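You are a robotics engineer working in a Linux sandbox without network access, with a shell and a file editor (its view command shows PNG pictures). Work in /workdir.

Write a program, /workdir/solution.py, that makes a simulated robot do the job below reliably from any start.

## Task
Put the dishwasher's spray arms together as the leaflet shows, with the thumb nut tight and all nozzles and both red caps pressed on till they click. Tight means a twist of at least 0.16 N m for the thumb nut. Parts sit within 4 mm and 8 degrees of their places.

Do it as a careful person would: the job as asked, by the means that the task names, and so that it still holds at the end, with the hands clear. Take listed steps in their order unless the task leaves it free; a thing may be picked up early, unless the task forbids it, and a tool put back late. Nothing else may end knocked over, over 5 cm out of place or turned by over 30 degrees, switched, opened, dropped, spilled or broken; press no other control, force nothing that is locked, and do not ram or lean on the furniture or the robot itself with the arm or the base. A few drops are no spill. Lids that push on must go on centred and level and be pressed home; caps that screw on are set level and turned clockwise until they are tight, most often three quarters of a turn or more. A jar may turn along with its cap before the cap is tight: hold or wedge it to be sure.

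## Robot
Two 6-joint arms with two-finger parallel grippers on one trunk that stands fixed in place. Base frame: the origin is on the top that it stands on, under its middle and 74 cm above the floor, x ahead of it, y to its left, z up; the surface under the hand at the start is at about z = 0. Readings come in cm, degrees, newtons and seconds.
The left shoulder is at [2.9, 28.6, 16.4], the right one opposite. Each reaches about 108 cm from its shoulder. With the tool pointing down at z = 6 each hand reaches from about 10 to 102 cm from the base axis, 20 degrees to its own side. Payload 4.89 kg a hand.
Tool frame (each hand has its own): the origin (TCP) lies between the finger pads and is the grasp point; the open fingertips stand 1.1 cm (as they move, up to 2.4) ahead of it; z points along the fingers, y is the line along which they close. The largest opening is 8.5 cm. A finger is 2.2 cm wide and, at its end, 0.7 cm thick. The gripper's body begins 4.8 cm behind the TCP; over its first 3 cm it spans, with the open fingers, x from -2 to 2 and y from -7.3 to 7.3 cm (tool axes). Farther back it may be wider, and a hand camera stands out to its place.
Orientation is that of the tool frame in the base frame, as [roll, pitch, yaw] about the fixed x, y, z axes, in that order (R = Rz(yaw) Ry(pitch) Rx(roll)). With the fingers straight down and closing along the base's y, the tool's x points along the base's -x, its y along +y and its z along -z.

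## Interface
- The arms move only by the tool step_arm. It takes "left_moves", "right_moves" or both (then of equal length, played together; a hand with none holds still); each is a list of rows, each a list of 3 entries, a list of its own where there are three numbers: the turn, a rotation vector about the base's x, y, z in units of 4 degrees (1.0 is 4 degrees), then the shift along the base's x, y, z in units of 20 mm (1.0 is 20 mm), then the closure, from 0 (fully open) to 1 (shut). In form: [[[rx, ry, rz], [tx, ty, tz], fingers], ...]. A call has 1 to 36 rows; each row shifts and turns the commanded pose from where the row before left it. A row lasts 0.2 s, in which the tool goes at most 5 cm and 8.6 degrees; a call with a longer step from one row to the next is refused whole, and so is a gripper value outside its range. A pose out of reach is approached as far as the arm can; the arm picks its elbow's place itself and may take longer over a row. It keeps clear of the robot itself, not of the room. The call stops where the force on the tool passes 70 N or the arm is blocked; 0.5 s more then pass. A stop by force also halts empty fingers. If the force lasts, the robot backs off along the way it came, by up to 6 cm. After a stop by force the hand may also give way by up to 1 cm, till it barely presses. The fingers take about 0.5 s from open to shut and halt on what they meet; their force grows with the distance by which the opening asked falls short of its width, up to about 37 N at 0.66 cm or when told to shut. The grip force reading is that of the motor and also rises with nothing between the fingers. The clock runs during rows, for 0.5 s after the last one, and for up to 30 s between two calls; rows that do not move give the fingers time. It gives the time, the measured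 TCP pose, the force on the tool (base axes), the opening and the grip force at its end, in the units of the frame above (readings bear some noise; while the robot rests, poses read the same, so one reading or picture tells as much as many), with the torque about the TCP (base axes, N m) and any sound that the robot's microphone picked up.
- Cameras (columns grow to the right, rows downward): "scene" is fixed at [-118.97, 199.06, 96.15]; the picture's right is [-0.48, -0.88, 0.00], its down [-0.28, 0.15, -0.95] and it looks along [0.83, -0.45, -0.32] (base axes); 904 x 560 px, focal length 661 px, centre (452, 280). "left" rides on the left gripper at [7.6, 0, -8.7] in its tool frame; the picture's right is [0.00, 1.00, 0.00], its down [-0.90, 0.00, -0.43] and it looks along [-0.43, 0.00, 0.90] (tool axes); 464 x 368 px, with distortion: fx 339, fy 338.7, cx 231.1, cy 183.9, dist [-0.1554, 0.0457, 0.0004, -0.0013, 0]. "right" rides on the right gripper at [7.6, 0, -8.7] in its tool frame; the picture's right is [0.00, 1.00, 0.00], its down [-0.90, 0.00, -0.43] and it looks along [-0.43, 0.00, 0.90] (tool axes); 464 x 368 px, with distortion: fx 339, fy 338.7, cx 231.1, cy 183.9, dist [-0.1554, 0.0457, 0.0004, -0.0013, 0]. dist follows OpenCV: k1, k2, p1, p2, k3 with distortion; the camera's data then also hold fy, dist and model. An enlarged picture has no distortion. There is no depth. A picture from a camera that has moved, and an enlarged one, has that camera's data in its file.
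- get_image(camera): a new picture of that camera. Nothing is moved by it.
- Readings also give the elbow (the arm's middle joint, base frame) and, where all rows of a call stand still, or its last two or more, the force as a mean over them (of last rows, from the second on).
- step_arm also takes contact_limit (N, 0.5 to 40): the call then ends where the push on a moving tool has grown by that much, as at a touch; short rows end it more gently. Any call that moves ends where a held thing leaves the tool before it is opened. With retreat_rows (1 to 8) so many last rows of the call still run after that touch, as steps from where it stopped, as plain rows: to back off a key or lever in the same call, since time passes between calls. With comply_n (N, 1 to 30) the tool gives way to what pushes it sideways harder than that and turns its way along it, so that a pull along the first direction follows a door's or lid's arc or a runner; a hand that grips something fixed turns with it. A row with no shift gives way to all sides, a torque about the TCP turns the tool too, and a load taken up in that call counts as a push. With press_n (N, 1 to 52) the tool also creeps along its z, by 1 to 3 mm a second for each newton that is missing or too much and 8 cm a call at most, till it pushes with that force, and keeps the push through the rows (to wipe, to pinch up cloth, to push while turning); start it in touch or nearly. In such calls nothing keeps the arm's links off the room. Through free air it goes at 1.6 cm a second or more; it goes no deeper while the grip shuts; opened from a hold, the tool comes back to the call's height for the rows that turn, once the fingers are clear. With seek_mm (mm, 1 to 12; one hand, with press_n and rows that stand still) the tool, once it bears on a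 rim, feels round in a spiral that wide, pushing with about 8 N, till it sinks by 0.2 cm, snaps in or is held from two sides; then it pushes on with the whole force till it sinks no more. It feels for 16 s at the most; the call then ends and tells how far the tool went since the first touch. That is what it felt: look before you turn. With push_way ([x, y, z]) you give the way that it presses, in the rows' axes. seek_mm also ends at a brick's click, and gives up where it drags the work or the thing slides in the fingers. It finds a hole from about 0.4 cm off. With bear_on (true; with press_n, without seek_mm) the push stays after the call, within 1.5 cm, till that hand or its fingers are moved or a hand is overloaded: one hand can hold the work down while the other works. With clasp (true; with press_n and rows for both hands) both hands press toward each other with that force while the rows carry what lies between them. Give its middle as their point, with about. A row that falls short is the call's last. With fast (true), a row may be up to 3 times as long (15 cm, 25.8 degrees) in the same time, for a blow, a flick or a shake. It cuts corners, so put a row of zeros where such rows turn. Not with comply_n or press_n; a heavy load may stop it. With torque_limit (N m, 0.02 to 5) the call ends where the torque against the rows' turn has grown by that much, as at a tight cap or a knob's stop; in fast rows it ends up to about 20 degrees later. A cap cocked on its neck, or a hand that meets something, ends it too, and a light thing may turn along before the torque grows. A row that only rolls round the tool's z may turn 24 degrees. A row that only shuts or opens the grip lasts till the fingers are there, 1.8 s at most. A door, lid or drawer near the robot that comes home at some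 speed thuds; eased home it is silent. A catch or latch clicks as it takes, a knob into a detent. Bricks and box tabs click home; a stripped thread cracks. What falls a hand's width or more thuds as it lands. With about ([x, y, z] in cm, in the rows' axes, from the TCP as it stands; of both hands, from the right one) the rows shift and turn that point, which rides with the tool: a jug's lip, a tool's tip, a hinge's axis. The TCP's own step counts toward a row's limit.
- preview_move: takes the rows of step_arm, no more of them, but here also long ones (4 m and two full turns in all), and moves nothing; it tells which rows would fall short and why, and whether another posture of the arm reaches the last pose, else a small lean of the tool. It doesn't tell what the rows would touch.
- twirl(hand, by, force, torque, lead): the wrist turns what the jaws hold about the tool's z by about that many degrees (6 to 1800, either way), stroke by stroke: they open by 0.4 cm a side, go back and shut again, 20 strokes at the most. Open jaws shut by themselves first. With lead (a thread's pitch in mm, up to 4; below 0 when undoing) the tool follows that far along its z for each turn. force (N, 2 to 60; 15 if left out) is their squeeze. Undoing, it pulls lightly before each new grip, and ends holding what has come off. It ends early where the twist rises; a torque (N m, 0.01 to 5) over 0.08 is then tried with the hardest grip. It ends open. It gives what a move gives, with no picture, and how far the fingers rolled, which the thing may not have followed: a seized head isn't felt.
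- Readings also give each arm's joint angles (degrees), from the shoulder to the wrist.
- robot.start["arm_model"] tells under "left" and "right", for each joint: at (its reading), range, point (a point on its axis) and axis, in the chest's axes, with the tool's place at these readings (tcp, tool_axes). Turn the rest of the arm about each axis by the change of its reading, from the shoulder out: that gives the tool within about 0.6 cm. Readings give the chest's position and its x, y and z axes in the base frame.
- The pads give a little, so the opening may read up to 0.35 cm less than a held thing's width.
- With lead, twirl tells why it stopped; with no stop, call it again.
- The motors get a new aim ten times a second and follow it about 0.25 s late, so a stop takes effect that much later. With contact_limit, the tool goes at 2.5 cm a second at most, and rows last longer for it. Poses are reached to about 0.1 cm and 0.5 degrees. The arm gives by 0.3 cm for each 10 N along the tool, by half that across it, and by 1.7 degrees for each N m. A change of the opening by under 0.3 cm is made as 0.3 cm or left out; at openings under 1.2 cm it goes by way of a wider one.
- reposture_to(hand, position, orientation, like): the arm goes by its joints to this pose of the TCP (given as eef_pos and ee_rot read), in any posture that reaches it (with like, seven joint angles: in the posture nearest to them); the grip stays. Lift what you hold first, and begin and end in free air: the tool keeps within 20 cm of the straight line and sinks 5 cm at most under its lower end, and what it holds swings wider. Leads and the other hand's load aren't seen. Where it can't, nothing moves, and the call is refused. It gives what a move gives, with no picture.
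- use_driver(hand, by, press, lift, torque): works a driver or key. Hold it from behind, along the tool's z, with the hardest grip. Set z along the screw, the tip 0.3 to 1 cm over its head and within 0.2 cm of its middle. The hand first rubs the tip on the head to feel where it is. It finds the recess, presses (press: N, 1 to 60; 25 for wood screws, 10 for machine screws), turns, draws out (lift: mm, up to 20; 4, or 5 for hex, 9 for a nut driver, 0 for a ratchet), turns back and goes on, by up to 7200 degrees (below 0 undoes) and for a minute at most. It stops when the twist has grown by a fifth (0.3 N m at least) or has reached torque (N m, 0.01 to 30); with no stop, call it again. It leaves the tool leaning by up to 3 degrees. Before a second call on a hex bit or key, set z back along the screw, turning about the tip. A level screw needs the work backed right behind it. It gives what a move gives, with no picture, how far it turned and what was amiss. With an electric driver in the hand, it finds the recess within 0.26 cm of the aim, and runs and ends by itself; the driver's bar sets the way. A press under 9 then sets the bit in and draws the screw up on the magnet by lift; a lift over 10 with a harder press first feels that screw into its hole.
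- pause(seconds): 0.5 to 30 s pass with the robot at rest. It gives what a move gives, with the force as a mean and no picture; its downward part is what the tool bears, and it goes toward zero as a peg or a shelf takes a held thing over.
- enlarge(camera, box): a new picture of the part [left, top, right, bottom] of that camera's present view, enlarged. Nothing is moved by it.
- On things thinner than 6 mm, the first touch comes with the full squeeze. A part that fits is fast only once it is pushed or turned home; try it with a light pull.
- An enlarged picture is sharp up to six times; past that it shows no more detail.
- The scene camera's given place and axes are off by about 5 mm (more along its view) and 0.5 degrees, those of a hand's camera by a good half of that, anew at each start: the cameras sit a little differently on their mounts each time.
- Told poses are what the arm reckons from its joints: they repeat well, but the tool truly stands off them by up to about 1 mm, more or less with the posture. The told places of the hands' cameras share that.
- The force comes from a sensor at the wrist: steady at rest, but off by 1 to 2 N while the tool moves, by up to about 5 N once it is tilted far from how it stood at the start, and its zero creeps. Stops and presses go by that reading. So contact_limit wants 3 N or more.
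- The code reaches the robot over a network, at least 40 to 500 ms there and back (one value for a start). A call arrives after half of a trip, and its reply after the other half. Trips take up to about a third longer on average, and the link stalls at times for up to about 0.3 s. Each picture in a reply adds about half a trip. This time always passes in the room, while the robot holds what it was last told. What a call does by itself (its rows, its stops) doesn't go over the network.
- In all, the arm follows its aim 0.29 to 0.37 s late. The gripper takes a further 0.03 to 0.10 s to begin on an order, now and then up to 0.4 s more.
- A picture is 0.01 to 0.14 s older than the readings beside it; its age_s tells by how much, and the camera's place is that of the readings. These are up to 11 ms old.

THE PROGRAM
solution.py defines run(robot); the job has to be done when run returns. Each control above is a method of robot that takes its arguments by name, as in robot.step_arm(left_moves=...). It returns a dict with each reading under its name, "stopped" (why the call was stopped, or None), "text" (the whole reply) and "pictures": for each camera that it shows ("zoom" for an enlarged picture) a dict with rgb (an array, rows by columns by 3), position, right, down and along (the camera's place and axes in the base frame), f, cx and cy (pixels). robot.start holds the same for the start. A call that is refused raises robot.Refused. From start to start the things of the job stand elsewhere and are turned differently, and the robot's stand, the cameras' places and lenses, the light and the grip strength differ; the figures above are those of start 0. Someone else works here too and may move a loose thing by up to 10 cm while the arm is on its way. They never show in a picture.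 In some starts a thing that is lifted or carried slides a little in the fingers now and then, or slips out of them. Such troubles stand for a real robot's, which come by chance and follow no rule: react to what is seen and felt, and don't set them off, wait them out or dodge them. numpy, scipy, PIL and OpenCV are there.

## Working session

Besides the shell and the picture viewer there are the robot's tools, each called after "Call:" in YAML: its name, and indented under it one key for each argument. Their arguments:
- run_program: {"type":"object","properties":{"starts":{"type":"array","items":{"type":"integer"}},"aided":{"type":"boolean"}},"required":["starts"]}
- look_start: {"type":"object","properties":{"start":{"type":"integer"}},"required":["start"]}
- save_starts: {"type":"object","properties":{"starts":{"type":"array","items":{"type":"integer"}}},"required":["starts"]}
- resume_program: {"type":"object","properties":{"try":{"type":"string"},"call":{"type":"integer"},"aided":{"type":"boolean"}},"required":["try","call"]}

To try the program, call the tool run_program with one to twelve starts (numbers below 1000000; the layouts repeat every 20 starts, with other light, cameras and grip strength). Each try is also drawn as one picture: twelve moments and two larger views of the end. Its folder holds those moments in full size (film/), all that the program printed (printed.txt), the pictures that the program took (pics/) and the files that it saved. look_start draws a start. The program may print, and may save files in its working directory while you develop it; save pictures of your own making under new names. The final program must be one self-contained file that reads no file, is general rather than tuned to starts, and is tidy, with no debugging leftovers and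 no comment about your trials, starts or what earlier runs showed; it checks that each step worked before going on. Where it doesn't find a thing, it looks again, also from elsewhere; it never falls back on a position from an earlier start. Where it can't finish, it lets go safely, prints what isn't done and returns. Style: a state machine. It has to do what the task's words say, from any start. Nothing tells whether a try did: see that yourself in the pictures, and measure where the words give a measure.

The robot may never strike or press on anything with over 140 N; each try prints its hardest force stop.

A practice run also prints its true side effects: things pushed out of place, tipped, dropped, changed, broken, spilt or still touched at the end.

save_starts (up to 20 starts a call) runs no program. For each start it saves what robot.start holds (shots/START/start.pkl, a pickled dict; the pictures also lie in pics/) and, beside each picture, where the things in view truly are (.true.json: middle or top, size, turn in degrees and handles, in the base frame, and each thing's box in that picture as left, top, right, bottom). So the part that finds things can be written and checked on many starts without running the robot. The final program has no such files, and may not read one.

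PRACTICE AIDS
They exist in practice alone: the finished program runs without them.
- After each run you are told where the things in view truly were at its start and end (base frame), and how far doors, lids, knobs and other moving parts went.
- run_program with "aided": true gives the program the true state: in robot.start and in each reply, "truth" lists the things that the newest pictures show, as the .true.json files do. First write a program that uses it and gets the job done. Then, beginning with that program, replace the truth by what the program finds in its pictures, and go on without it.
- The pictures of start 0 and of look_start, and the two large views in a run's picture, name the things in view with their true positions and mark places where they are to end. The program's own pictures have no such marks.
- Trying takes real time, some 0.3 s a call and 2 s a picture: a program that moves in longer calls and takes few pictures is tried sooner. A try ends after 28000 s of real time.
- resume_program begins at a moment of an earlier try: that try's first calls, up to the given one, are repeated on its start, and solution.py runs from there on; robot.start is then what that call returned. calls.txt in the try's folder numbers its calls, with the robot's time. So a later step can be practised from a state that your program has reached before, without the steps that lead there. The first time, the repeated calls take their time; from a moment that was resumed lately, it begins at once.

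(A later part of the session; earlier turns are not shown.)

```bash
cd /workdir; cat src/4_job.py
```

```text
# ------------------------------------------------------------------------------------ job

TRAY_FLOOR = 0.4
LOOKOUTS = [(36, 37), (36, -37), (35, -2), (20, 18), (20, -18), (52, 38), (52, -44), (30, -58), (28, 54)]
PALM = 4.95             # the TCP may go this far below the spindle's tip
LUGS_WIDTH, LUGS_GRIP_Z = 5.1, 5.97
NUT_TORQUE, NUT_PITCH = 0.24, 1.25
MOST_PUSH = 50.0
ARM_GIVE = 0.03         # cm for each N along the tool
MOST_SETBACKS = 8


class State(Enum):
    SURVEY = auto()
    FIND_FOOT = auto()
    PLAN = auto()
    FIND_PART = auto()
    PICK = auto()
    THREAD_ON = auto()
    TIGHTEN = auto()
    TURN_ARMS = auto()
    HOLD_ARM = auto()
    PRESS_ON = auto()
    PUSH_HOME = auto()
    CHECK = auto()
    FINISH = auto()
    DONE = auto()


class FootLost(Exception):
    """The foot is not where it was last seen."""


@dataclass(eq=False)
class Step:
    """A part's place in the frame of the foot, whose x runs along the wash arm."""
    kind: Kind
    seat: Pose
    entry: float          # the height at which it meets the spindle or its stub
    arm: Kind = None      # the arm that it is or sits on
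    fast: bool = False    # it has clicked or is tight
    done: bool = False
    setbacks: int = 0

    @property
    def pressed(self):
        return self.kind in (CAP, NOZZLE)


def leaflet():
    """The steps in the leaflet's order."""
    seats = {kind: Pose(UP * kind.seat_z, turn("z", 90 * (kind is RINSE))) for kind in (SCREEN, RING, WASH, RINSE, NUT)}
    steps = [Step(kind, seat, FOOT.height, kind if kind.long else None) for kind, seat in seats.items()]
    for kind, arm in ((CAP, WASH), (NOZZLE, RINSE)):
        steps += [Step(kind, seats[arm] @ half @ Pose([r, 0, arm.stub_foot]), arm.seat_z + arm.stub_top, arm)
                  for half in HALVES for r in arm.stubs]
    return steps


def level(pose):
    """The same place and yaw, upright."""
    return Pose(pose.p, turn("z", pose.yaw))


def grasp_pose(point, width, yaw, lean=0.0):
    """The tool's pose with the pads round the upright through the point, and down to it."""
    R = tool_turn(yaw, lean)
    slant = np.radians(abs(lean))
    pad = point + UP * (1.1 * np.sin(slant) + 0.5 * np.cos(slant))
    return Pose(pad - R[:, 2] * (fingertip(width) - 0.5), R)


def toward_camera(pose):
    """The level directions of a tool's x, on whose side the camera sits, and of its y."""
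    across = unit(pose.R[:, 1] * [1, 1, 0])
    return np.cross(UP, across), across


class Job:
    """The state machine: each state is the method of its name, and returns the next state."""

    def __init__(self, robot):
        self.rig = Rig(robot)
        self.steps = leaflet()
        self.loose = []         # the parts that are known to lie about
        self.foot = None        # the pose of the foot, with what is on it
        self.step = self.steps[0]
        self.part = None        # where the step's part was last seen
        self.hand = self.rig.hands[0]
        self.holder = None      # the hand that holds an arm's other half

    def run(self):
        state = State.SURVEY
        while state is not State.DONE:
            try:
                state = getattr(self, state.name.lower())()
            except Dropped:
                state = self.setback("it slipped out of the fingers", self.after_drop())
            except FootLost:
                state = self.setback("the foot has moved", State.FIND_FOOT)
            except (Hindered, self.rig.robot.Refused) as trouble:
                state = self.setback(trouble, State.PLAN)

    def setback(self, what, state):
        print(f"{self.step.kind.name}: {what}")
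        self.step.setbacks += 1
        return state if self.step.setbacks <= MOST_SETBACKS else State.FINISH

    # ---- what is known

    @property
    def seat(self):
        return self.foot @ self.step.seat

    def assembly(self, arms=(None, WASH, RINSE)):
        """The foot with the parts on it, or only those that go with some arms, as one body."""
        parts = [(FOOT, Pose())] * (None in arms)
        parts += [(step.kind, step.seat) for step in self.steps if step.done and step.arm in arms]
        return Body(joined(parts), self.foot)

    def surroundings(self, but=None):
        return [body for body in self.loose if body is not but] + [self.assembly()]

    # ---- looking

    def see_foot(self, hand, point, radius, others=(), swing=4):
        """Fit the assembly round a point of it. Its arms have some play, so only one of them is fitted."""
        arm = self.step.arm if self.step.pressed else WASH
        body = self.assembly((None, arm))
        others = [*others, self.assembly({WASH, RINSE} - {arm}), *hand.load]
        if self.holder and self.holder is not hand:
            others.append(fingers(self.holder.tool, self.holder.gap))
        view = self.rig.zoom(hand, point, radius)
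        body = slide(body, [view], 1.0, others)
        if body.kind.long and swing:
            body = slide(swivel(body, [view], np.arange(-swing, swing + 0.1, 0.8), others), [view], 0.3, others)
        body = refine(body, [view], (1, 1, 0, 0, 0, 3 * body.kind.long), others, pivot=point)
        if body.match < body.kind.match:
            raise FootLost
        self.foot = body.pose
        return view

    def see_held(self, hand):
        """Fit the part in the fingers, which may have slid."""
        kind, part = hand.held.kind, hand.load[0]
        view = self.rig.zoom(hand, part.middle, 6.0 if kind.radius > 2 else 2.2)
        part = slide(part, [view], (0.4, 0.2), axes=np.array(toward_camera(hand.tool)))
        part = refine(part, [view], (0.3, 0.15, 0.1, 0.5, 3, 3 * kind.long), axes=hand.tool.R)
        if part.match > kind.match:
            hand.held = Body(kind, hand.tool.inverse() @ part.pose)

    def overlook(self, hand, place):
        """A picture from straight above a place."""
        self.park(self.rig.other(hand))
        self.rig.play({hand: self.rig.route(hand, hand.viewpoint([*place[:2], 0], 44, lean=CAMERA_LEAN))}, 4.0)
        return self.rig.picture(hand)

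    def confirm(self, hand, body):
        """The body as two close pictures from different sides show it, or None."""
        views = []
        for yaw in (30, -30):
            self.rig.play({hand: self.rig.route(hand, hand.viewpoint(body.middle, 42, yaw, 8))}, 4.0)
            views.append(self.rig.zoom(hand, body.middle, min(body.kind.radius, 8) + 3))
            body = locate(body, views[-1:], 1.5)
            if body.match < body.kind.match:
                return None
        body = locate(body, views, 0.5, z=0.0 if body.kind.fixed_z else 0.5)
        return body if body.match > body.kind.match else None

    # ---- moving

    def park(self, hand):
        """Take a hand out of the other's way."""
        if hand is self.holder:
            self.holder = None
            self.rig.release(hand, hand.gap)
        if hand.aim.p[1] * hand.side < 36 or hand.aim.p[2] < 20:
            lean = hand.angles(hand.aim)[1] if hand.held else 0
            self.rig.travel(hand, Pose([35, 42 * hand.side, 24], tool_turn(0, lean)))

    def placing(self, hand, place, yaw):
        """The tool's pose that puts the held part at a place; a round part is turned to suit the yaw."""
        tool = place @ hand.held.pose.inverse()
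        off = wrap(yaw - hand.angles(tool)[0])
        return tool.turned(turn("z", 180 * (abs(off) > 90) if hand.held.kind.long else off), place.p)

    def choose(self, hand, poses, gap, bodies):
        """The number of a pose that the hand reaches and has room at; after setbacks, of a later one."""
        skip, found = self.step.setbacks // 2, []
        for number, pose in enumerate(poses):
            if has_room(pose, gap, bodies) and self.rig.reaches(hand, *self.rig.route(hand, pose)):
                found.append(number)
                if len(found) > skip:
                    return number
        return found[skip % len(found)] if found else None

    def line_up(self, yaws):
        """Bring the held part just above its spindle or stub; returns the tool's pose with it seated."""
        rig, hand, step = self.rig, self.hand, self.step
        kind, rise = step.kind, UP * (step.entry - step.seat.p[2])

        def seated(yaw):
            if kind is WASH:
                self.foot = Pose(self.foot.p)
            return self.placing(hand, self.seat, yaw)

        number = self.choose(hand, [seated(yaw).shifted(rise) for yaw in yaws], kind.width, [])
        if number is None:
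            raise Hindered("its place is out of reach")
        tool = seated(yaws[number])
        ahead, across = toward_camera(tool)
        aside = -kind.peek[0] * ahead + kind.peek[1] * across * np.sign(across[1] * hand.side + 0.5)
        rig.travel(hand, tool.shifted(rise + 2.5 * UP + aside))
        if step.pressed:
            self.see_foot(hand, self.seat.p, 4.5, swing=0)
        else:
            self.see_foot(hand, self.foot.apply(4 * UP), 10 if kind in (RINSE, NUT) else 7.5)
        self.see_held(hand)
        tool = seated(yaws[number])
        rig.go(hand, tool.shifted(rise + 2.5 * UP), tool.shifted(rise + 1.0 * UP), stride=1.5)
        return tool

    def lean_on(self, floor):
        """Push down till it clicks, while the holder bears down on the other half as much."""
        rig, hand, holder = self.rig, self.hand, self.holder
        lever = span(self.seat.p, self.foot.p) / self.step.arm.hold_at
        rig.clicked, zero, held_at = False, hand.force[2], holder.aim
        rig.feel(hand, floor, 4)
        push = hand.force[2] - zero
        try:
            while not rig.clicked and push < MOST_PUSH and hand.tool.p[2] > floor.p[2]:
                if not rig.play({hand: [Pose([*floor.p[:2], hand.aim.p[2] - 0.18], floor.R)],
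                                 holder: [held_at.shifted(-UP * ARM_GIVE * lever * max(push + 3, 0))]}, 1.0, rest=0):
                    break
                push = hand.force[2] - zero
        finally:
            self.step.fast |= rig.clicked
            rig.play({hand: [floor.at_height(hand.tool.p[2] + 0.1)], holder: [held_at]}, 1.0)

    def after_drop(self):
        self.hand.held = None
        self.part = Body(self.step.kind, level(self.hand.tool).at_height(TRAY_FLOOR))
        return State.CHECK if span(self.hand.tool.p, self.seat.p) < 3 else State.FIND_PART

    # ---- states

    def survey(self):
        """Find the parts on both trays, and from more views of them how the cameras sit."""
        rig = self.rig
        rig.play({hand: [hand.aim.at_height(max(hand.aim.p[2], 36)),
                         hand.viewpoint([36, 37 * hand.side, 0], 47, lean=CAMERA_LEAN),
                         hand.viewpoint([36, 37 * hand.side, 0], 44, lean=CAMERA_LEAN)] for hand in rig.hands}, 4.0)
        views = {hand: [rig.picture(hand)] for hand in rig.hands}
        seen = []
        for kind in (CAP, NOZZLE, NUT, RING, WASH, SCREEN, RINSE):
            found = [body for hand in rig.hands for body in sight(views[hand][0], kind, TRAY_FLOOR)
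                     if rig.nearer(body.middle) is hand and span(body.middle, (36, 37 * hand.side)) < 24
                     and not any(overlap(body, other) for other in seen)]
            seen += distinct(found)[:sum(step.kind is kind for step in self.steps)]
        own = {hand: [body for body in seen if rig.nearer(body.middle) is hand] for hand in rig.hands}
        middles = {hand: np.mean([body.middle for body in own[hand]], axis=0) for hand in rig.hands if len(own[hand]) > 2}
        for distance, yaw in ((30, 70), (25, 0), (30, -70)) if middles else ():
            rig.play({hand: [hand.viewpoint(middle, distance, yaw)] for hand, middle in middles.items()}, 4.0)
            for hand in middles:
                views[hand].append(rig.picture(hand))
        for hand in middles:
            hand.mount, own[hand] = calibrate(views[hand], own[hand])
        self.loose = [body for hand in rig.hands for body in own[hand] if body.match > body.kind.match]
        return State.FIND_FOOT

    def find_foot(self):
        """Look for the foot, with what is on it by now."""
        kind = self.assembly().kind
        near = (35, -2) if self.foot is None else self.foot.p[:2] + (3, 0)
        for place in [near] + sorted(LOOKOUTS, key=lambda place: span(place, near)):
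            hand = self.hand if self.hand.held else self.rig.nearer(place)
            view = self.overlook(hand, place)
            found = [body for body in sight(view, kind, 0.0) if not any(overlap(body, other) for other in self.loose)]
            for body in found[:2]:
                body = self.confirm(hand, body)
                if body:
                    self.foot = body.pose
                    return State.PLAN
        return self.setback("the foot is nowhere to be seen", State.FINISH)

    def plan(self):
        """Choose the part, the hand and the place that come next, and what has to be done first."""
        pending = [step for step in self.steps if not step.done]
        if not pending:
            return State.FINISH
        if self.foot is None:
            return State.FIND_FOOT
        kind = pending[0].kind
        if not self.hand.held:
            parts = [body for body in self.loose if body.kind is kind]
            if not parts:
                self.step = self.step if self.step in pending else pending[0]
                return State.FIND_PART
            self.part = max(parts, key=lambda body: (self.rig.nearer(body.middle) is self.hand, body.middle[0]))
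            self.hand = self.rig.nearer(self.part.middle)
        self.step = min((step for step in pending if step.kind is kind),
                        key=lambda step: (round(self.turn_needed(step)), span(step.seat.p, (0, 0))))
        if self.step.pressed and self.turn_needed(self.step):
            return State.TURN_ARMS
        if self.step.pressed and self.holder is not self.rig.other(self.hand):
            return State.HOLD_ARM
        if not self.hand.held:
            return State.PICK
        return State.PRESS_ON if self.step.pressed else State.THREAD_ON

    def turn_needed(self, step):
        """How far the arms have to turn clockwise till a step's stub is on the working hand's side."""
        angle = (bearing(self.foot.R @ step.seat.p) - 90 * self.hand.side) % 360
        return angle if step.pressed and 12 < angle < 348 else 0.0

    def find_part(self):
        """Look for a part that is not where it was, first near there."""
        kind = self.step.kind
        near = self.part.middle if self.part else LOOKOUTS[0]
        for hand in self.rig.hands:
            if hand is self.holder:
                self.park(hand)
        for place in [near] + sorted(LOOKOUTS, key=lambda place: span(place, near)):
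            hand = self.rig.nearer(place)
            view = self.overlook(hand, place)
            view.hiding.append(self.assembly())
            found = [body for body in sight(view, kind, TRAY_FLOOR)
                     if view.sees(body.middle[None], [])[0] and not any(overlap(body, other) for other in self.loose)]
            for body in found[:2]:
                body = self.confirm(hand, body)
                if body:
                    self.loose.append(body)
                    return State.PLAN
        return self.setback("it is nowhere to be seen", State.FINISH)

    def pick(self):
        """Look at the part from close by, and take it."""
        rig, hand, part = self.rig, self.hand, self.part
        kind, opening = part.kind, part.kind.width + 1.5
        if self.holder is not rig.other(hand):
            self.park(rig.other(hand))
        if kind.long:
            ways = [(wrap(part.pose.yaw, 180) + flip - part.pose.yaw, lean) for flip in (0, 180) for lean in (0, 12)]
        else:
            ways = [(yaw, lean) for yaw in (0, 30, -30, 60, -60, 90, -90) for lean in (0, 12, 22)]

        def grasp(way):
            yaw = way[0] + (part.pose.yaw if kind.long else 0)
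            return grasp_pose(part.pose.apply(kind.grip_z * UP), kind.width, yaw, way[1])

        number = self.choose(hand, [grasp(way) for way in ways], opening, self.surroundings(but=part))
        if number is None:
            self.park(rig.other(hand))
            number = self.choose(hand, [grasp(way) for way in ways], opening, self.surroundings(but=part))
        if number is None:
            raise Hindered("it lies out of reach")
        way = ways[number]
        self.loose.remove(part)
        rig.set_fingers(hand, opening)
        rig.travel(hand, grasp(way).shifted(4.0 * UP))
        for _ in range(3):
            before = part
            part = locate(part, [rig.zoom(hand, part.middle, min(kind.radius, 5) + 2.5)], 1.2, z=0.05)
            if part.match < kind.match:
                return self.setback("it is not where it was", State.FIND_PART)
            if span(part.middle, before.middle) < 0.5:
                break
            rig.go(hand, grasp(way).shifted(4.0 * UP))
        self.part = part
        self.loose.append(part)
        rig.go(hand, grasp(way).shifted(3.2 * UP))
        if rig.feel(hand, grasp(way), 8) > 0.3:
            return self.setback("the fingers met something", State.PLAN)
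        rig.grip(hand)
        if abs(hand.gap - kind.width) > 0.25:
            rig.release(hand, max(hand.gap, kind.width))
            return self.setback("the fingers did not close on it", State.PLAN)
        self.loose.remove(part)
        held = hand.tool.inverse() @ part.pose
        hand.held = Body(kind, held.shifted([0, -held.p[1], 0]))
        rig.go(hand, hand.aim.at_height(TRAVEL_Z), stride=2.0)
        return State.PLAN

    def thread_on(self):
        """Put the held part down over the spindle."""
        rig, hand, kind = self.rig, self.hand, self.step.kind
        self.park(rig.other(hand))
        tool = self.line_up([-80 * hand.side, 80 * hand.side] if kind is RINSE else [0, -45 * hand.side])
        goal = tool.at_height(max(tool.p[2] - 0.1, FOOT.height - PALM + 0.25))
        rig.feel(hand, goal, 6 if kind is NUT else 12)
        if hand.tool.p[2] - tool.p[2] > kind.leeway:
            return self.setback("it did not go down the spindle", State.PLAN)
        rig.go(hand, tool.at_height(hand.tool.p[2] + 0.05))
        rig.release(hand, kind.width)
        return State.CHECK

    def tighten(self):
        """Screw the nut down, or back a little if it has gone tight too early."""
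        rig, hand, step = self.rig, self.hand, self.step
        grasp = grasp_pose(np.r_[self.foot.p[:2], self.part.pose.p[2] + NUT.grip_z], NUT.width, 0)
        rig.set_fingers(hand, NUT.width + 1.5)
        rig.go(hand, grasp.at_height(hand.aim.p[2]), grasp.shifted(2 * UP))
        if rig.feel(hand, grasp, 8) > 0.3:
            return self.setback("the fingers met something", State.CHECK)
        way = -1 if step.fast else 1
        reply = rig.call("twirl", hand=hand.name, by=-400 if step.fast else 1800, force=20, torque=NUT_TORQUE,
                         lead=way * NUT_PITCH)
        hand.aim = hand.tool
        rig.release(hand, NUT.width + 0.4)
        step.fast = way > 0 and "rose to the torque" in reply["text"]
        step.setbacks += 1
        return State.CHECK if step.setbacks <= MOST_SETBACKS else State.FINISH

    def turn_arms(self):
        """Take the wash arm by its lugs and turn both arms clockwise, the way that keeps the nut tight."""
        rig, hand = self.rig, self.rig.other(self.hand)
        self.park(self.hand)
        if hand is self.holder:
            self.holder = None
            rig.release(hand, hand.gap)

        def grasp(flip, by=0.0):
            return grasp_pose(self.foot.apply(LUGS_GRIP_Z * UP), LUGS_WIDTH, self.foot.yaw + flip - by)

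        def arc(flip, by):
            return [grasp(flip, by * share) for share in (0.5, 1)]

        for most, flip in itertools.product((190, 95), (90, -90)):
            by = min(self.turn_needed(self.step), most)
            unwinds = hand.angles(grasp(flip))[0] > hand.angles(grasp(flip, by + 8))[0] + by
            if unwinds and rig.reaches(hand, *rig.route(hand, grasp(flip)), *arc(flip, by + 8)):
                break
        else:
            raise Hindered("the arms cannot be turned")
        rig.set_fingers(hand, LUGS_WIDTH + 1.5)
        rig.travel(hand, grasp(flip).shifted(4.5 * UP))
        self.see_foot(hand, self.foot.apply(6 * UP), 10)
        rig.go(hand, grasp(flip).shifted(3.5 * UP))
        if rig.feel(hand, grasp(flip), 8) > 0.3:
            return self.setback("the fingers met something", State.PLAN)
        rig.grip(hand)
        if abs(hand.gap - LUGS_WIDTH) < 0.3:
            before = hand.tool.yaw
            rig.play({hand: arc(flip, by)}, 1.0, torque_limit=1.0)
            self.foot = self.foot.turned(turn("z", hand.tool.yaw - before), self.foot.p)
        else:
            self.step.setbacks += 1
        rig.release(hand, hand.gap + 0.3)
        rig.go(hand, hand.aim.shifted(4.5 * UP))
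        self.see_foot(hand, self.foot.apply(6 * UP), 10)
        return State.PLAN

    def hold_arm(self):
        """Grip the half of the arm that lies across from the stub."""
        rig, hand, arm = self.rig, self.rig.other(self.hand), self.step.arm
        self.park(self.hand)

        def grasp(flip):
            outward = -unit(self.foot.R @ self.step.seat.p * [1, 1, 0])
            point = self.foot.p + arm.hold_at * outward + (arm.seat_z + arm.hold_z) * UP
            return grasp_pose(point, arm.hold_width, bearing(outward) + flip)

        number = self.choose(hand, [grasp(180)], arm.hold_width + 1.6, self.loose)
        if number is None:
            raise Hindered("the arm cannot be held")
        rig.set_fingers(hand, arm.hold_width + 1.6)
        rig.travel(hand, grasp(180).shifted(4.5 * UP))
        self.see_foot(hand, grasp(180).p - 2 * UP, 9)
        rig.go(hand, grasp(180).shifted(3.8 * UP))
        if rig.feel(hand, grasp(180), 6) > 0.3:
            return self.setback("the fingers met something", State.PLAN)
        rig.grip(hand)
        if abs(hand.gap - arm.hold_width) > 0.3:
            rig.release(hand, max(hand.gap, arm.hold_width))
            return self.setback("the fingers did not close on the arm", State.PLAN)
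        self.holder = hand
        return State.PLAN

    def press_yaws(self):
        """Yaws at a stub that keep the camera, or the body of a leaning hand, away from the holder."""
        outward = bearing(self.foot.R @ self.step.seat.p) + 180
        leaning = self.hand.held and self.hand.angles(self.hand.aim)[1] > 8
        return [outward + self.hand.side * off for off in ((135, 90, 180, 45) if leaning else (0, 45, 90))]

    def press_on(self):
        """Press the held part onto its stub."""
        rig, hand, step = self.rig, self.hand, self.step
        tool = self.line_up(self.press_yaws())
        self.lean_on(tool.shifted(-0.5 * UP))
        if not step.fast and hand.tool.p[2] - tool.p[2] > step.entry - step.seat.p[2] - 0.1:
            return self.setback("it did not go onto its stub", State.PLAN)
        rig.release(hand, step.kind.width)
        return State.CHECK

    def push_home(self):
        """Push a part that stands on its stub home with shut fingers."""
        rig, hand, step = self.rig, self.hand, self.step
        floor = grasp_pose(self.seat.apply((step.kind.height - 0.4) * UP), 0.0, hand.angles(hand.aim)[0])
        rig.grip(hand)
        rig.go(hand, floor.at_height(hand.aim.p[2]), floor.shifted(2.2 * UP))
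        self.lean_on(floor)
        rig.go(hand, hand.aim.shifted(UP))
        rig.grip(hand, step.kind.width + 1.5)
        return self.setback("it needed another push", State.CHECK)

    def check(self):
        """Look how the part sits."""
        rig, hand, step = self.rig, self.hand, self.step
        kind, seat = step.kind, self.seat
        look = grasp_pose(np.r_[seat.p[:2], step.entry + 2.2], kind.width, hand.angles(hand.aim)[0])
        rig.go(hand, hand.aim.at_height(max(look.p[2], hand.aim.p[2])), look.shifted(2.5 * toward_camera(look)[0]))
        part = Body(kind, seat)
        view = self.see_foot(hand, part.middle, 4.5 if step.pressed else 9, [part], swing=0 if step.pressed else 4)
        others = [self.assembly()]
        part = Body(kind, self.seat.shifted(0.8 * UP))
        part = slide(part, [view], (1.2, 0.05), others, np.array([UP, toward_camera(look)[1]]))
        if kind.long:
            part = swivel(part, [view], np.arange(-15, 16), others)
        part = refine(part, [view], (0.02, 0.02, 1, 0, 0, 3 * kind.long), others)
        proud = part.pose.p[2] - step.seat.p[2]
        if part.match < kind.match:
            self.part = part
            return self.setback("it is not in its place", State.FIND_PART)
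        self.part = part
        if kind is WASH:
            self.foot = Pose(self.foot.p, level(part.pose).R)
        step.done = proud < 0.3 and (step.fast or not (step.pressed or kind is NUT))
        if step.done:
            print(f"{kind.name}: done")
            return State.PLAN
        if kind is NUT:
            return State.TIGHTEN
        if step.pressed:
            return State.PUSH_HOME
        self.loose.append(part)
        return self.setback("it has not gone right down", State.PLAN)

    def finish(self):
        """Put down what is still held, take the hands clear and tell how it stands."""
        rig = self.rig
        for hand in sorted(rig.hands, key=lambda hand: hand is self.holder):
            try:
                if hand.held:
                    tool = self.placing(hand, level(self.part.pose), 0)
                    rig.travel(hand, tool.shifted(3 * UP))
                    rig.feel(hand, tool, 5)
                    rig.release(hand, hand.gap)
                self.park(hand)
            except (Dropped, Hindered, rig.robot.Refused):
                hand.held = None
        missing = [step.kind.name for step in self.steps if not step.done]
        print("Not done: " + ", ".join(missing) if missing else "The spray arms are together.")
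        return State.DONE


def run(robot):
    Job(robot).run()
```

```bash
cd /workdir; cat dev/hook.py; cat dev/vt.py; cat dev/dims.py; cat dev/build.sh; cat dev/show.py; cat /tmp/stop.py; ls runs | tail -20
```

```text
# ================= DEV HOOK (not part of the final file)
import pickle, time, traceback
_LOG = open('log.txt', 'w'); _REC = []; _G = dict(n=0, truth=[], t=0.0, depth=0)
np.set_printoptions(precision=2, suppress=True, linewidth=200)
_N = {'red cap': 'flushing cap', 'nozzle': 'rinse nozzle', 'assembly': 'spindle foot'}
def _log(*a): print(*a, file=_LOG, flush=True)
class _Robot:
    def __init__(s, r): s.r = r; s.start = r.start; s.Refused = r.Refused
    def __getattr__(s, name):
        def f(**kw):
            _G['n'] += 1
            try: o = getattr(s.r, name)(**kw)
            except s.r.Refused as e:
                _log('  #%d REFUSED' % _G['n'], name, e); raise
            if name == 'preview_move':
                if 'fall short' in o['text']: _log('  #%d preview' % _G['n'], o['text'][:150].replace('\n', ' '))
            elif name in ('get_image', 'enlarge'):
                t = o.get('truth')
                _G['truth'] = (t['things'] if isinstance(t, dict) else t) or []
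                _G['pic'] = _G['n']
            else:
                _G['t'] = o['time_s']
                extra = [x[:110] for x in o['text'].split('\n') if not x.startswith(('time_s', 'left_', 'right_', 'chest', 'left joints', 'right joints', 'stops so far', 'truth'))]
                hs = [h for h in ('left', 'right') if h + '_moves' in kw or kw.get('hand') == h]
                _log('  #%d %.1f' % (_G['n'], o['time_s']), '' if name == 'step_arm' else name, *['%s %s %s F%s g%.2f' % (h[0], np.array(o[h + '_eef_pos']), np.round(Rotation.from_matrix(turn('xyz', o[h + '_ee_rot']) @ DOWN).as_euler('ZYX', degrees=True), 1), np.array(o[h + '_wrist_force']), o[h + '_finger_gap']) for h in hs],
                     {k: v for k, v in kw.items() if not k.endswith('_moves')} or '', extra or '')
            return o
        return f
_view = Rig.view
def _v(self, hand, data):
    v = _view(self, hand, data); v.n = _G['n']
    d = {k: x for k, x in data.items() if k != 'rgb'}
    d['png'] = cv2.imencode('.png', data['rgb'][..., ::-1])[1].tobytes()
    pickle.dump(dict(data=d, mount=hand.mount, tool=(hand.tool.p, hand.tool.R), gap=hand.gap, hand=hand.name, truth=_G['truth'], state=_G.get('state')), open('v%04d.pkl' % v.n, 'wb'))
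    return v
Rig.view = _v
def _ser(b): return (b.kind.name, getattr(b.kind, 'parts', None), b.pose.p, b.pose.R, b.match)
_joined = joined
def joined(parts):
    k = _joined(parts); k.parts = [(a.name, p.p, p.R) for a, p in parts]; return k
_refine = refine
def refine(body, views, doubt, others=(), **kw):
    b = _refine(body, views, doubt, others, **kw)
    if _G['depth'] == 0:
        ts = [t for t in _G['truth'] if t['name'] == _N.get(b.kind.name, b.kind.name)]
        s = ''
        if ts:
            t = min(ts, key=lambda t: np.linalg.norm(np.array(t['centre']) - b.middle))
            s = 'err %s tilt %s' % (b.middle - t['centre'], t['tilt'])
        _log('    fit', [v.n for v in views], b.kind.name, b.pose.p, 'yaw %.1f tilt %.1f' % (b.pose.yaw, b.pose.tilt), 'moved', b.pose.p - body.pose.p, 'm %.2f' % b.match, s)
        _REC.append(dict(views=[v.n for v in views], state=_G.get('state'), before=_ser(body), after=_ser(b), doubt=doubt, others=[_ser(o) for o in others]))
        pickle.dump(_REC, open('fits.pkl', 'wb'))
    return b
def _quiet(f, show):
    def g(*a, **k):
        _G['depth'] += 1
        try: r = f(*a, **k)
        finally: _G['depth'] -= 1
        show(a, r); return r
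    return g
sight = _quiet(sight, lambda a, r: r and _log('    sight', a[0].n, a[1].name, [(b.pose.p[:2].round(1).tolist(), round(b.match, 2)) for b in r[:7]]))
calibrate = _quiet(calibrate, lambda a, r: _log('    mount', r[0], [(b.kind.name[:4], b.pose.p[:2].round(2).tolist(), round(b.match, 2)) for b in r[1]]))
for _s in State:
    if hasattr(Job, _s.name.lower()):
        def _w(f, name):
            def g(self):
                _G['state'] = name
                if name != 'PLAN': _log('==', name, self.step.kind.name, self.hand.name, 'call', _G['n'], 't', _G['t'], 'cpu %.0f' % time.process_time())
                if _STOP(self, name): return State.DONE
                return f(self)
            return g
        setattr(Job, _s.name.lower(), _w(getattr(Job, _s.name.lower()), _s.name))
_print = print
def print(*a, **k):
    if k: return _print(*a, **k)
    _log('!!', *a)
    if not str(a[0]).endswith(': done'): _print(*a)
def _STOP(job, name): return False
def run(robot):
    try: Job(_Robot(robot)).run()
    except Exception:
        _log(traceback.format_exc()); raise
import pickle, glob, sys, time, numpy as np, cv2
for _f in sorted(glob.glob('/workdir/src/*.py')): exec(open(_f).read())
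np.set_printoptions(precision=2,suppress=True,linewidth=200)
NAMES={'spindle foot':FOOT,'filter screen':SCREEN,'bearing ring':RING,'wash arm':WASH,'rinse arm':RINSE,'thumb nut':NUT,'flushing cap':CAP,'rinse nozzle':NOZZLE}
KINDS={k.name:k for k in NAMES.values()}
def toolpose(r,h): return Pose(r[h+'_eef_pos'],Rotation.from_euler('xyz',r[h+'_ee_rot'],degrees=True).as_matrix())
def load(f,mount=np.zeros(6),h=None):
    d=pickle.load(open(f,'rb')); hid=[]
    if 'reading' in d:
        r=d['reading']
        h=min(('left','right'),key=lambda h:np.linalg.norm(np.array(r[h+'_eef_pos'])-d['position']))
        hid=[fingers(toolpose(r,h),r[h+'_finger_gap'])]
    v=View(d,mount,hid); v.hand=h
    return v
def rv(run,n):
    d=pickle.load(open('%s/v%04d.pkl'%(run,n),'rb')); data=d['data']
    data['rgb']=cv2.imdecode(np.frombuffer(data['png'],np.uint8),1)[...,::-1]
    v=View(data,d['mount'],[fingers(Pose(*d['tool']),d['gap'])]); v.d=d; v.tool=Pose(*d['tool']); v.n=n
    return v
def deser(s):
    name,parts,p,R,m=s
    if name=='fingers': return Body(Kind('fingers',[],0,0),Pose(p,R))
    k=joined([(KINDS[a],Pose(q,Q)) for a,q,Q in parts]) if parts is not None else KINDS[name]
    return Body(k,Pose(p,R),m)
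def fits(run): return pickle.load(open(run+'/fits.pkl','rb'))
def truth_bodies(T):
    out={}
    for L in (T.values() if isinstance(T,dict) else [T]):
        for t in (L['things'] if isinstance(L,dict) else L):
            if t['name'] in NAMES:
                k=NAMES[t['name']]
                out[(t['name'],*t['centre'][:2])]=Body(k,Pose([*t['centre'][:2],t['foot_top_z'][0]],turn('z',t['yaw']+(90 if k is RINSE else 0))))
    return list(out.values())
def overlay(v,bodies,sc=2,others=(),text=''):
    im=cv2.resize(v.rgb.astype(np.uint8),None,fx=sc,fy=sc,interpolation=cv2.INTER_CUBIC)
    for b in bodies:
        p,t=v.edges(b,[o for o in list(bodies)+list(others) if o is not b])
        if not len(p): continue
        px,n=v.drawn(b.pose,p,t); m,s=v.nearest_edges(px,n,2)
        for q,mm,ss in zip(px,m,s):
            cv2.circle(im,(int((q[0]+.5)*sc),int((q[1]+.5)*sc)),1 if sc>1.2 else 0,(0,255,0) if abs(mm)<1.3 and ss>.45 else (255,0,0),-1)
    cv2.putText(im,text,(4,16),0,.5,(255,255,0),1)
    return im
def sheet(ims,cols,f='/tmp/m.png'):
    h=max(i.shape[0] for i in ims); w=max(i.shape[1] for i in ims); rows=(len(ims)+cols-1)//cols
    M=np.zeros((h*rows,w*cols,3),np.uint8)
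    for k,i in enumerate(ims): M[(k//cols)*h:(k//cols)*h+i.shape[0],(k%cols)*w:(k%cols)*w+i.shape[1]]=i
    cv2.imwrite(f,M[...,::-1])
exec(open('/workdir/dev/vt.py').read())
def wash(p):
    solids=[Turned([(p['hub'],0),(p['hub'],1.8)],[(p['bore'],0),(p['bore'],p['bz']),(p['cham'],1.8)])]
    blade=[(1.35,-p['w0']),(p['l0'],-p['w1']),(p['l1'],-p['w2']),(p['l1'],p['w2']),(p['l0'],p['w1']),(1.35,p['w0'])]
    lug=[(p['g0'],1.8),(p['g1'],1.8),(p['g1'],p['gz']),(p['g2'],p['gz']),(p['g0'],p['gz2'])]
    for half in HALVES:
        solids+=[Prism(blade,p['z0'],p['z1'],half,sharp=False),Prism(lug,-p['gw'],p['gw'],half@Pose(R=turn('x',90))),
                 Turned([(p['sr'],p['z1']),(p['sr'],p['sz0']),(p['sr1'],p['sz1'])],pose=half@Pose([p['sx'],0,0])),Mark(p['sm'],half.apply([p['sx'],0,p['sz1']]))]
    return solids
def rinse(p):
    solids=[box(-p['h'],p['h'],-p['h'],p['h'],0,p['hz']),Mark(p['m'],[0,0,p['hz']])]
    for half in HALVES:
        solids.append(Turned([(p['t'],p['h']),(p['t'],p['l0']),(p['t1'],p['l1'])],pose=half@Pose([0,0,p['tz']],turn('y',90))))
        for r in ('r0','r1','r2'):
            solids.append(Turned([(p['f'],1.3),(p['f'],p['fz']),(p['s'],p['fz']+.001),(p['s'],p['sz0']),(p['s1'],p['sz1'])],pose=half@Pose([p[r],0,0])))
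    return solids
MODELS={
'filter screen':(dict(R=5.7,Ri=5.4,H=1.4,fz=.2,c=2.06,cz=1.3,cz0=.2,b=1.63,bz=1.18,b1=1.75),lambda p:[Turned([(p['R'],0),(p['R'],p['H'])],[(p['Ri'],p['fz']),(p['Ri'],p['H'])]),Turned([(p['c'],p['cz0']),(p['c'],p['cz'])],[(p['b'],0.1),(p['b'],p['bz']),(p['b1'],p['cz'])])]),
'bearing ring':(dict(R=1.5,H=1.,b=.65,bz=.89,b1=.76),lambda p:[Turned([(p['R'],0),(p['R'],p['H'])],[(p['b'],0.1),(p['b'],p['bz']),(p['b1'],p['H'])])]),
'thumb nut':(dict(R=1.51,z0=.5,H=1.5,b=.42,bz=1.41,b1=.51),lambda p:[Turned([(p['R'],p['z0']),(p['R'],p['H'])],[(p['b'],.5),(p['b'],p['bz']),(p['b1'],p['H'])]),Turned([(.85,0),(.85,p['z0'])])]),
'red cap':(dict(R=1.05,z=1.3,R1=.9,H=1.45),lambda p:[Turned([(p['R'],0),(p['R'],p['z']),(p['R1'],p['H'])])]),
'nozzle':(dict(R=.75,z=1.3,R1=.4,H=1.7,m=.12),lambda p:[Turned([(p['R'],0),(p['R'],p['z']),(p['R1'],p['H'])]),Mark(p['m'],[0,0,p['H']])]),
'wash arm':(dict(hub=1.95,bore=.64,bz=1.68,cham=.75,w0=1.38,w1=1.18,w2=.7,l0=13.5,l1=13.98,g0=1.65,g1=2.55,g2=1.9,gz=2.65,gz2=2.4,gw=1.08,z0=.08,z1=1.72,sr=.6,sz0=2.55,sr1=.48,sz1=2.65,sx=12.2,sm=.38),wash),
'rinse arm':(dict(h=1.6,hz=1.6,m=.7,t=.77,l0=13.98,t1=.64,l1=14.1,tz=.8,r0=5.1,r1=8.8,r2=12.5,f=.65,fz=1.65,s=.375,sz0=2.38,s1=.26,sz1=2.5),rinse),
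'spindle foot':(dict(R=6,H=1.2,b=1.6,bz=2.85,b1=1.45,bz1=3.,s=.6,sz=7.42,s1=.44,sz1=7.58,t=.39,tz=8.92,t1=.27,tz1=9.1),lambda p:[Turned([(p['R'],0),(p['R'],p['H'])]),Turned([(p['b'],p['H']),(p['b'],p['bz']),(p['b1'],p['bz1'])]),Turned([(p['s'],p['bz1']),(p['s'],p['sz']),(p['s1'],p['sz1'])]),Turned([(p['t'],p['sz1']),(p['t'],p['tz']),(p['t1'],p['tz1'])])]),
}
def alledges(solids,pose,view,sp):
    P,T=[],[]
    for s in solids:
        for a,t in s.edges((pose@s.pose).undo(view.pose.p),sp): P.append(s.pose.apply(a)); T.append(t@s.pose.R.T)
    return np.vstack(P),np.vstack(T)
def fit(name,obs):
    p,f=MODELS[name]; p=dict(p); p0=dict(p); keys=list(p); K=KINDS[name]; n=len(keys)
    for it,reach in enumerate((4,3,3,2,2,2)):
        kind=Kind(name,f(p),K.radius,K.height,long=K.long)
        A=np.zeros((n,n)); g=np.zeros(n); ms=[]
        for o in obs:
            v=o['v']; b=refine(Body(kind,o['pose']),[v],(1,1,o['z'],o['t'],o['t'],3*K.long),o['others'],reaches=(3,2)); ms.append(b.match)
            if o['z']: b.pose=b.pose if abs(b.pose.p[2]-o['z0'])<2.5*o['z'] else b.pose.at_height(o['z0'])
            o['pose']=b.pose
            sp=max(3.5/v.scale(b.middle),.05)
            P,T=alledges(kind.solids,b.pose,v,sp); seen=v.sees(b.pose.apply(P),[b]+o['others'])
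            px,nr=v.drawn(b.pose,P[seen],T[seen]); m,s=v.nearest_edges(px,nr,reach)
            J=[]
            for k in keys:
                for e in (1e-4,-1e-4):
                    q=dict(p); q[k]+=e; Q,_=alledges(f(q),b.pose,v,sp)
                    if len(Q)==len(P): break
                J.append(np.sum((v.project(b.pose.apply(Q[seen]))-px)*nr,1)/e if len(Q)==len(P) else 0*m)
            for k in range(6):
                c=np.eye(6)[k]*1e-3; ps=b.pose.turned(from_rotvec(c[3:]),b.middle).shifted(c[:3])
                J.append(np.sum((v.project(ps.apply(P[seen]))-px)*nr,1)/1e-3)
            J=np.array(J).T; w=.1*s**2/(1+(m/(.4*reach))**2)
            H=J.T@(J*w[:,None]); h=J.T@(w*m); d=np.array([1,1,max(o['z'],1e-3),max(o['t'],1e-2),max(o['t'],1e-2),3])
            H[n:,n:]+=np.diag(d**-2.); h[n+2]-=(b.pose.p[2]-o['z0'])/d[2]**2
            S=np.linalg.solve(H[n:,n:],np.c_[H[n:,:n],h[n:]])
            A+=H[:n,:n]-H[:n,n:]@S[:,:n]; g+=h[:n]-H[:n,n:]@S[:,n]
        A+=np.eye(n)/.04**2; g-=np.array([p[k]-p0[k] for k in keys])/.04**2
        for k,d in zip(keys,np.linalg.solve(A,g)): p[k]+=d
    sd=np.sqrt(np.diag(np.linalg.inv(A)))
    print(name,len(obs),'match %.2f'%np.mean(ms),' '.join('%s=%.3f%s'%(k,p[k],'?' if s>.015 else '') for k,s in zip(keys,sd)))
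obs={k:[] for k in MODELS}
for run in sorted(sum([glob.glob(a) for a in sys.argv[2:]],[])):
    for x in fits(run):
        if len(x['views'])>1 or x['after'][4]<.4: continue
        name=x['after'][0]
        if name=='assembly':
            if len(x['after'][1])>1 or x['state']=='CHECK': continue
            name='spindle foot'
        if sys.argv[1]!='all' and name.split()[-1] not in sys.argv[1] and name.split()[0] not in sys.argv[1]: continue
        b=deser(x['after']); v=rv(run,x['views'][0]); others=[deser(o) for o in x['others']]
        tr=[t for t in v.d['truth'] if NAMES.get(t['name']) is KINDS[name]]
        if not tr: continue
        t=min(tr,key=lambda t:np.linalg.norm(t['centre']-b.middle)); z0=t['foot_top_z'][0]
        held=x['state'] in('THREAD_ON','PRESS_ON') and name!='spindle foot'
        obs[name].append(dict(v=v,pose=(b.pose if held and b.kind.long else level(b.pose)).at_height(z0),z0=z0,z=.07,t=.5 if held else 0,others=others))
for k in obs:
    if obs[k]: fit(k,obs[k])
#!/bin/bash
# build.sh [final | extra.py]
cd /workdir
cat src/*.py > solution.py
if [ "$1" != final ]; then cat dev/hook.py >> solution.py; [ -n "$1" ] && cat "$1" >> solution.py; fi
python -m py_compile solution.py && wc -l solution.py
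# show.py run cols scale n1 n2 ...   pictures with their recorded fits
exec(open('/workdir/dev/vt.py').read())
run=sys.argv[1]; ims=[]; F=fits(run)
for n in map(int,sys.argv[4:]):
    v=rv(run,n); f=[x for x in F if x['views']==[n]]
    ims.append(overlay(v,[deser(x['after']) for x in f],float(sys.argv[3]),[deser(o) for x in f[:1] for o in x['others']] if len(f)==1 else (),'%d %s'%(n,v.d['state'])))
sheet(ims,int(sys.argv[2]))
def _STOP(job, name): return name == 'TIGHTEN'
006_start0
007_start0
008_start0
009_start0
010_start0
011_start0
012_start0
013_start0
014_start20
014_start21
014_start22
014_start23
014_start24
014_start25
014_start26
014_start27
015_start40
015_start41
015_start42
015_start43
```

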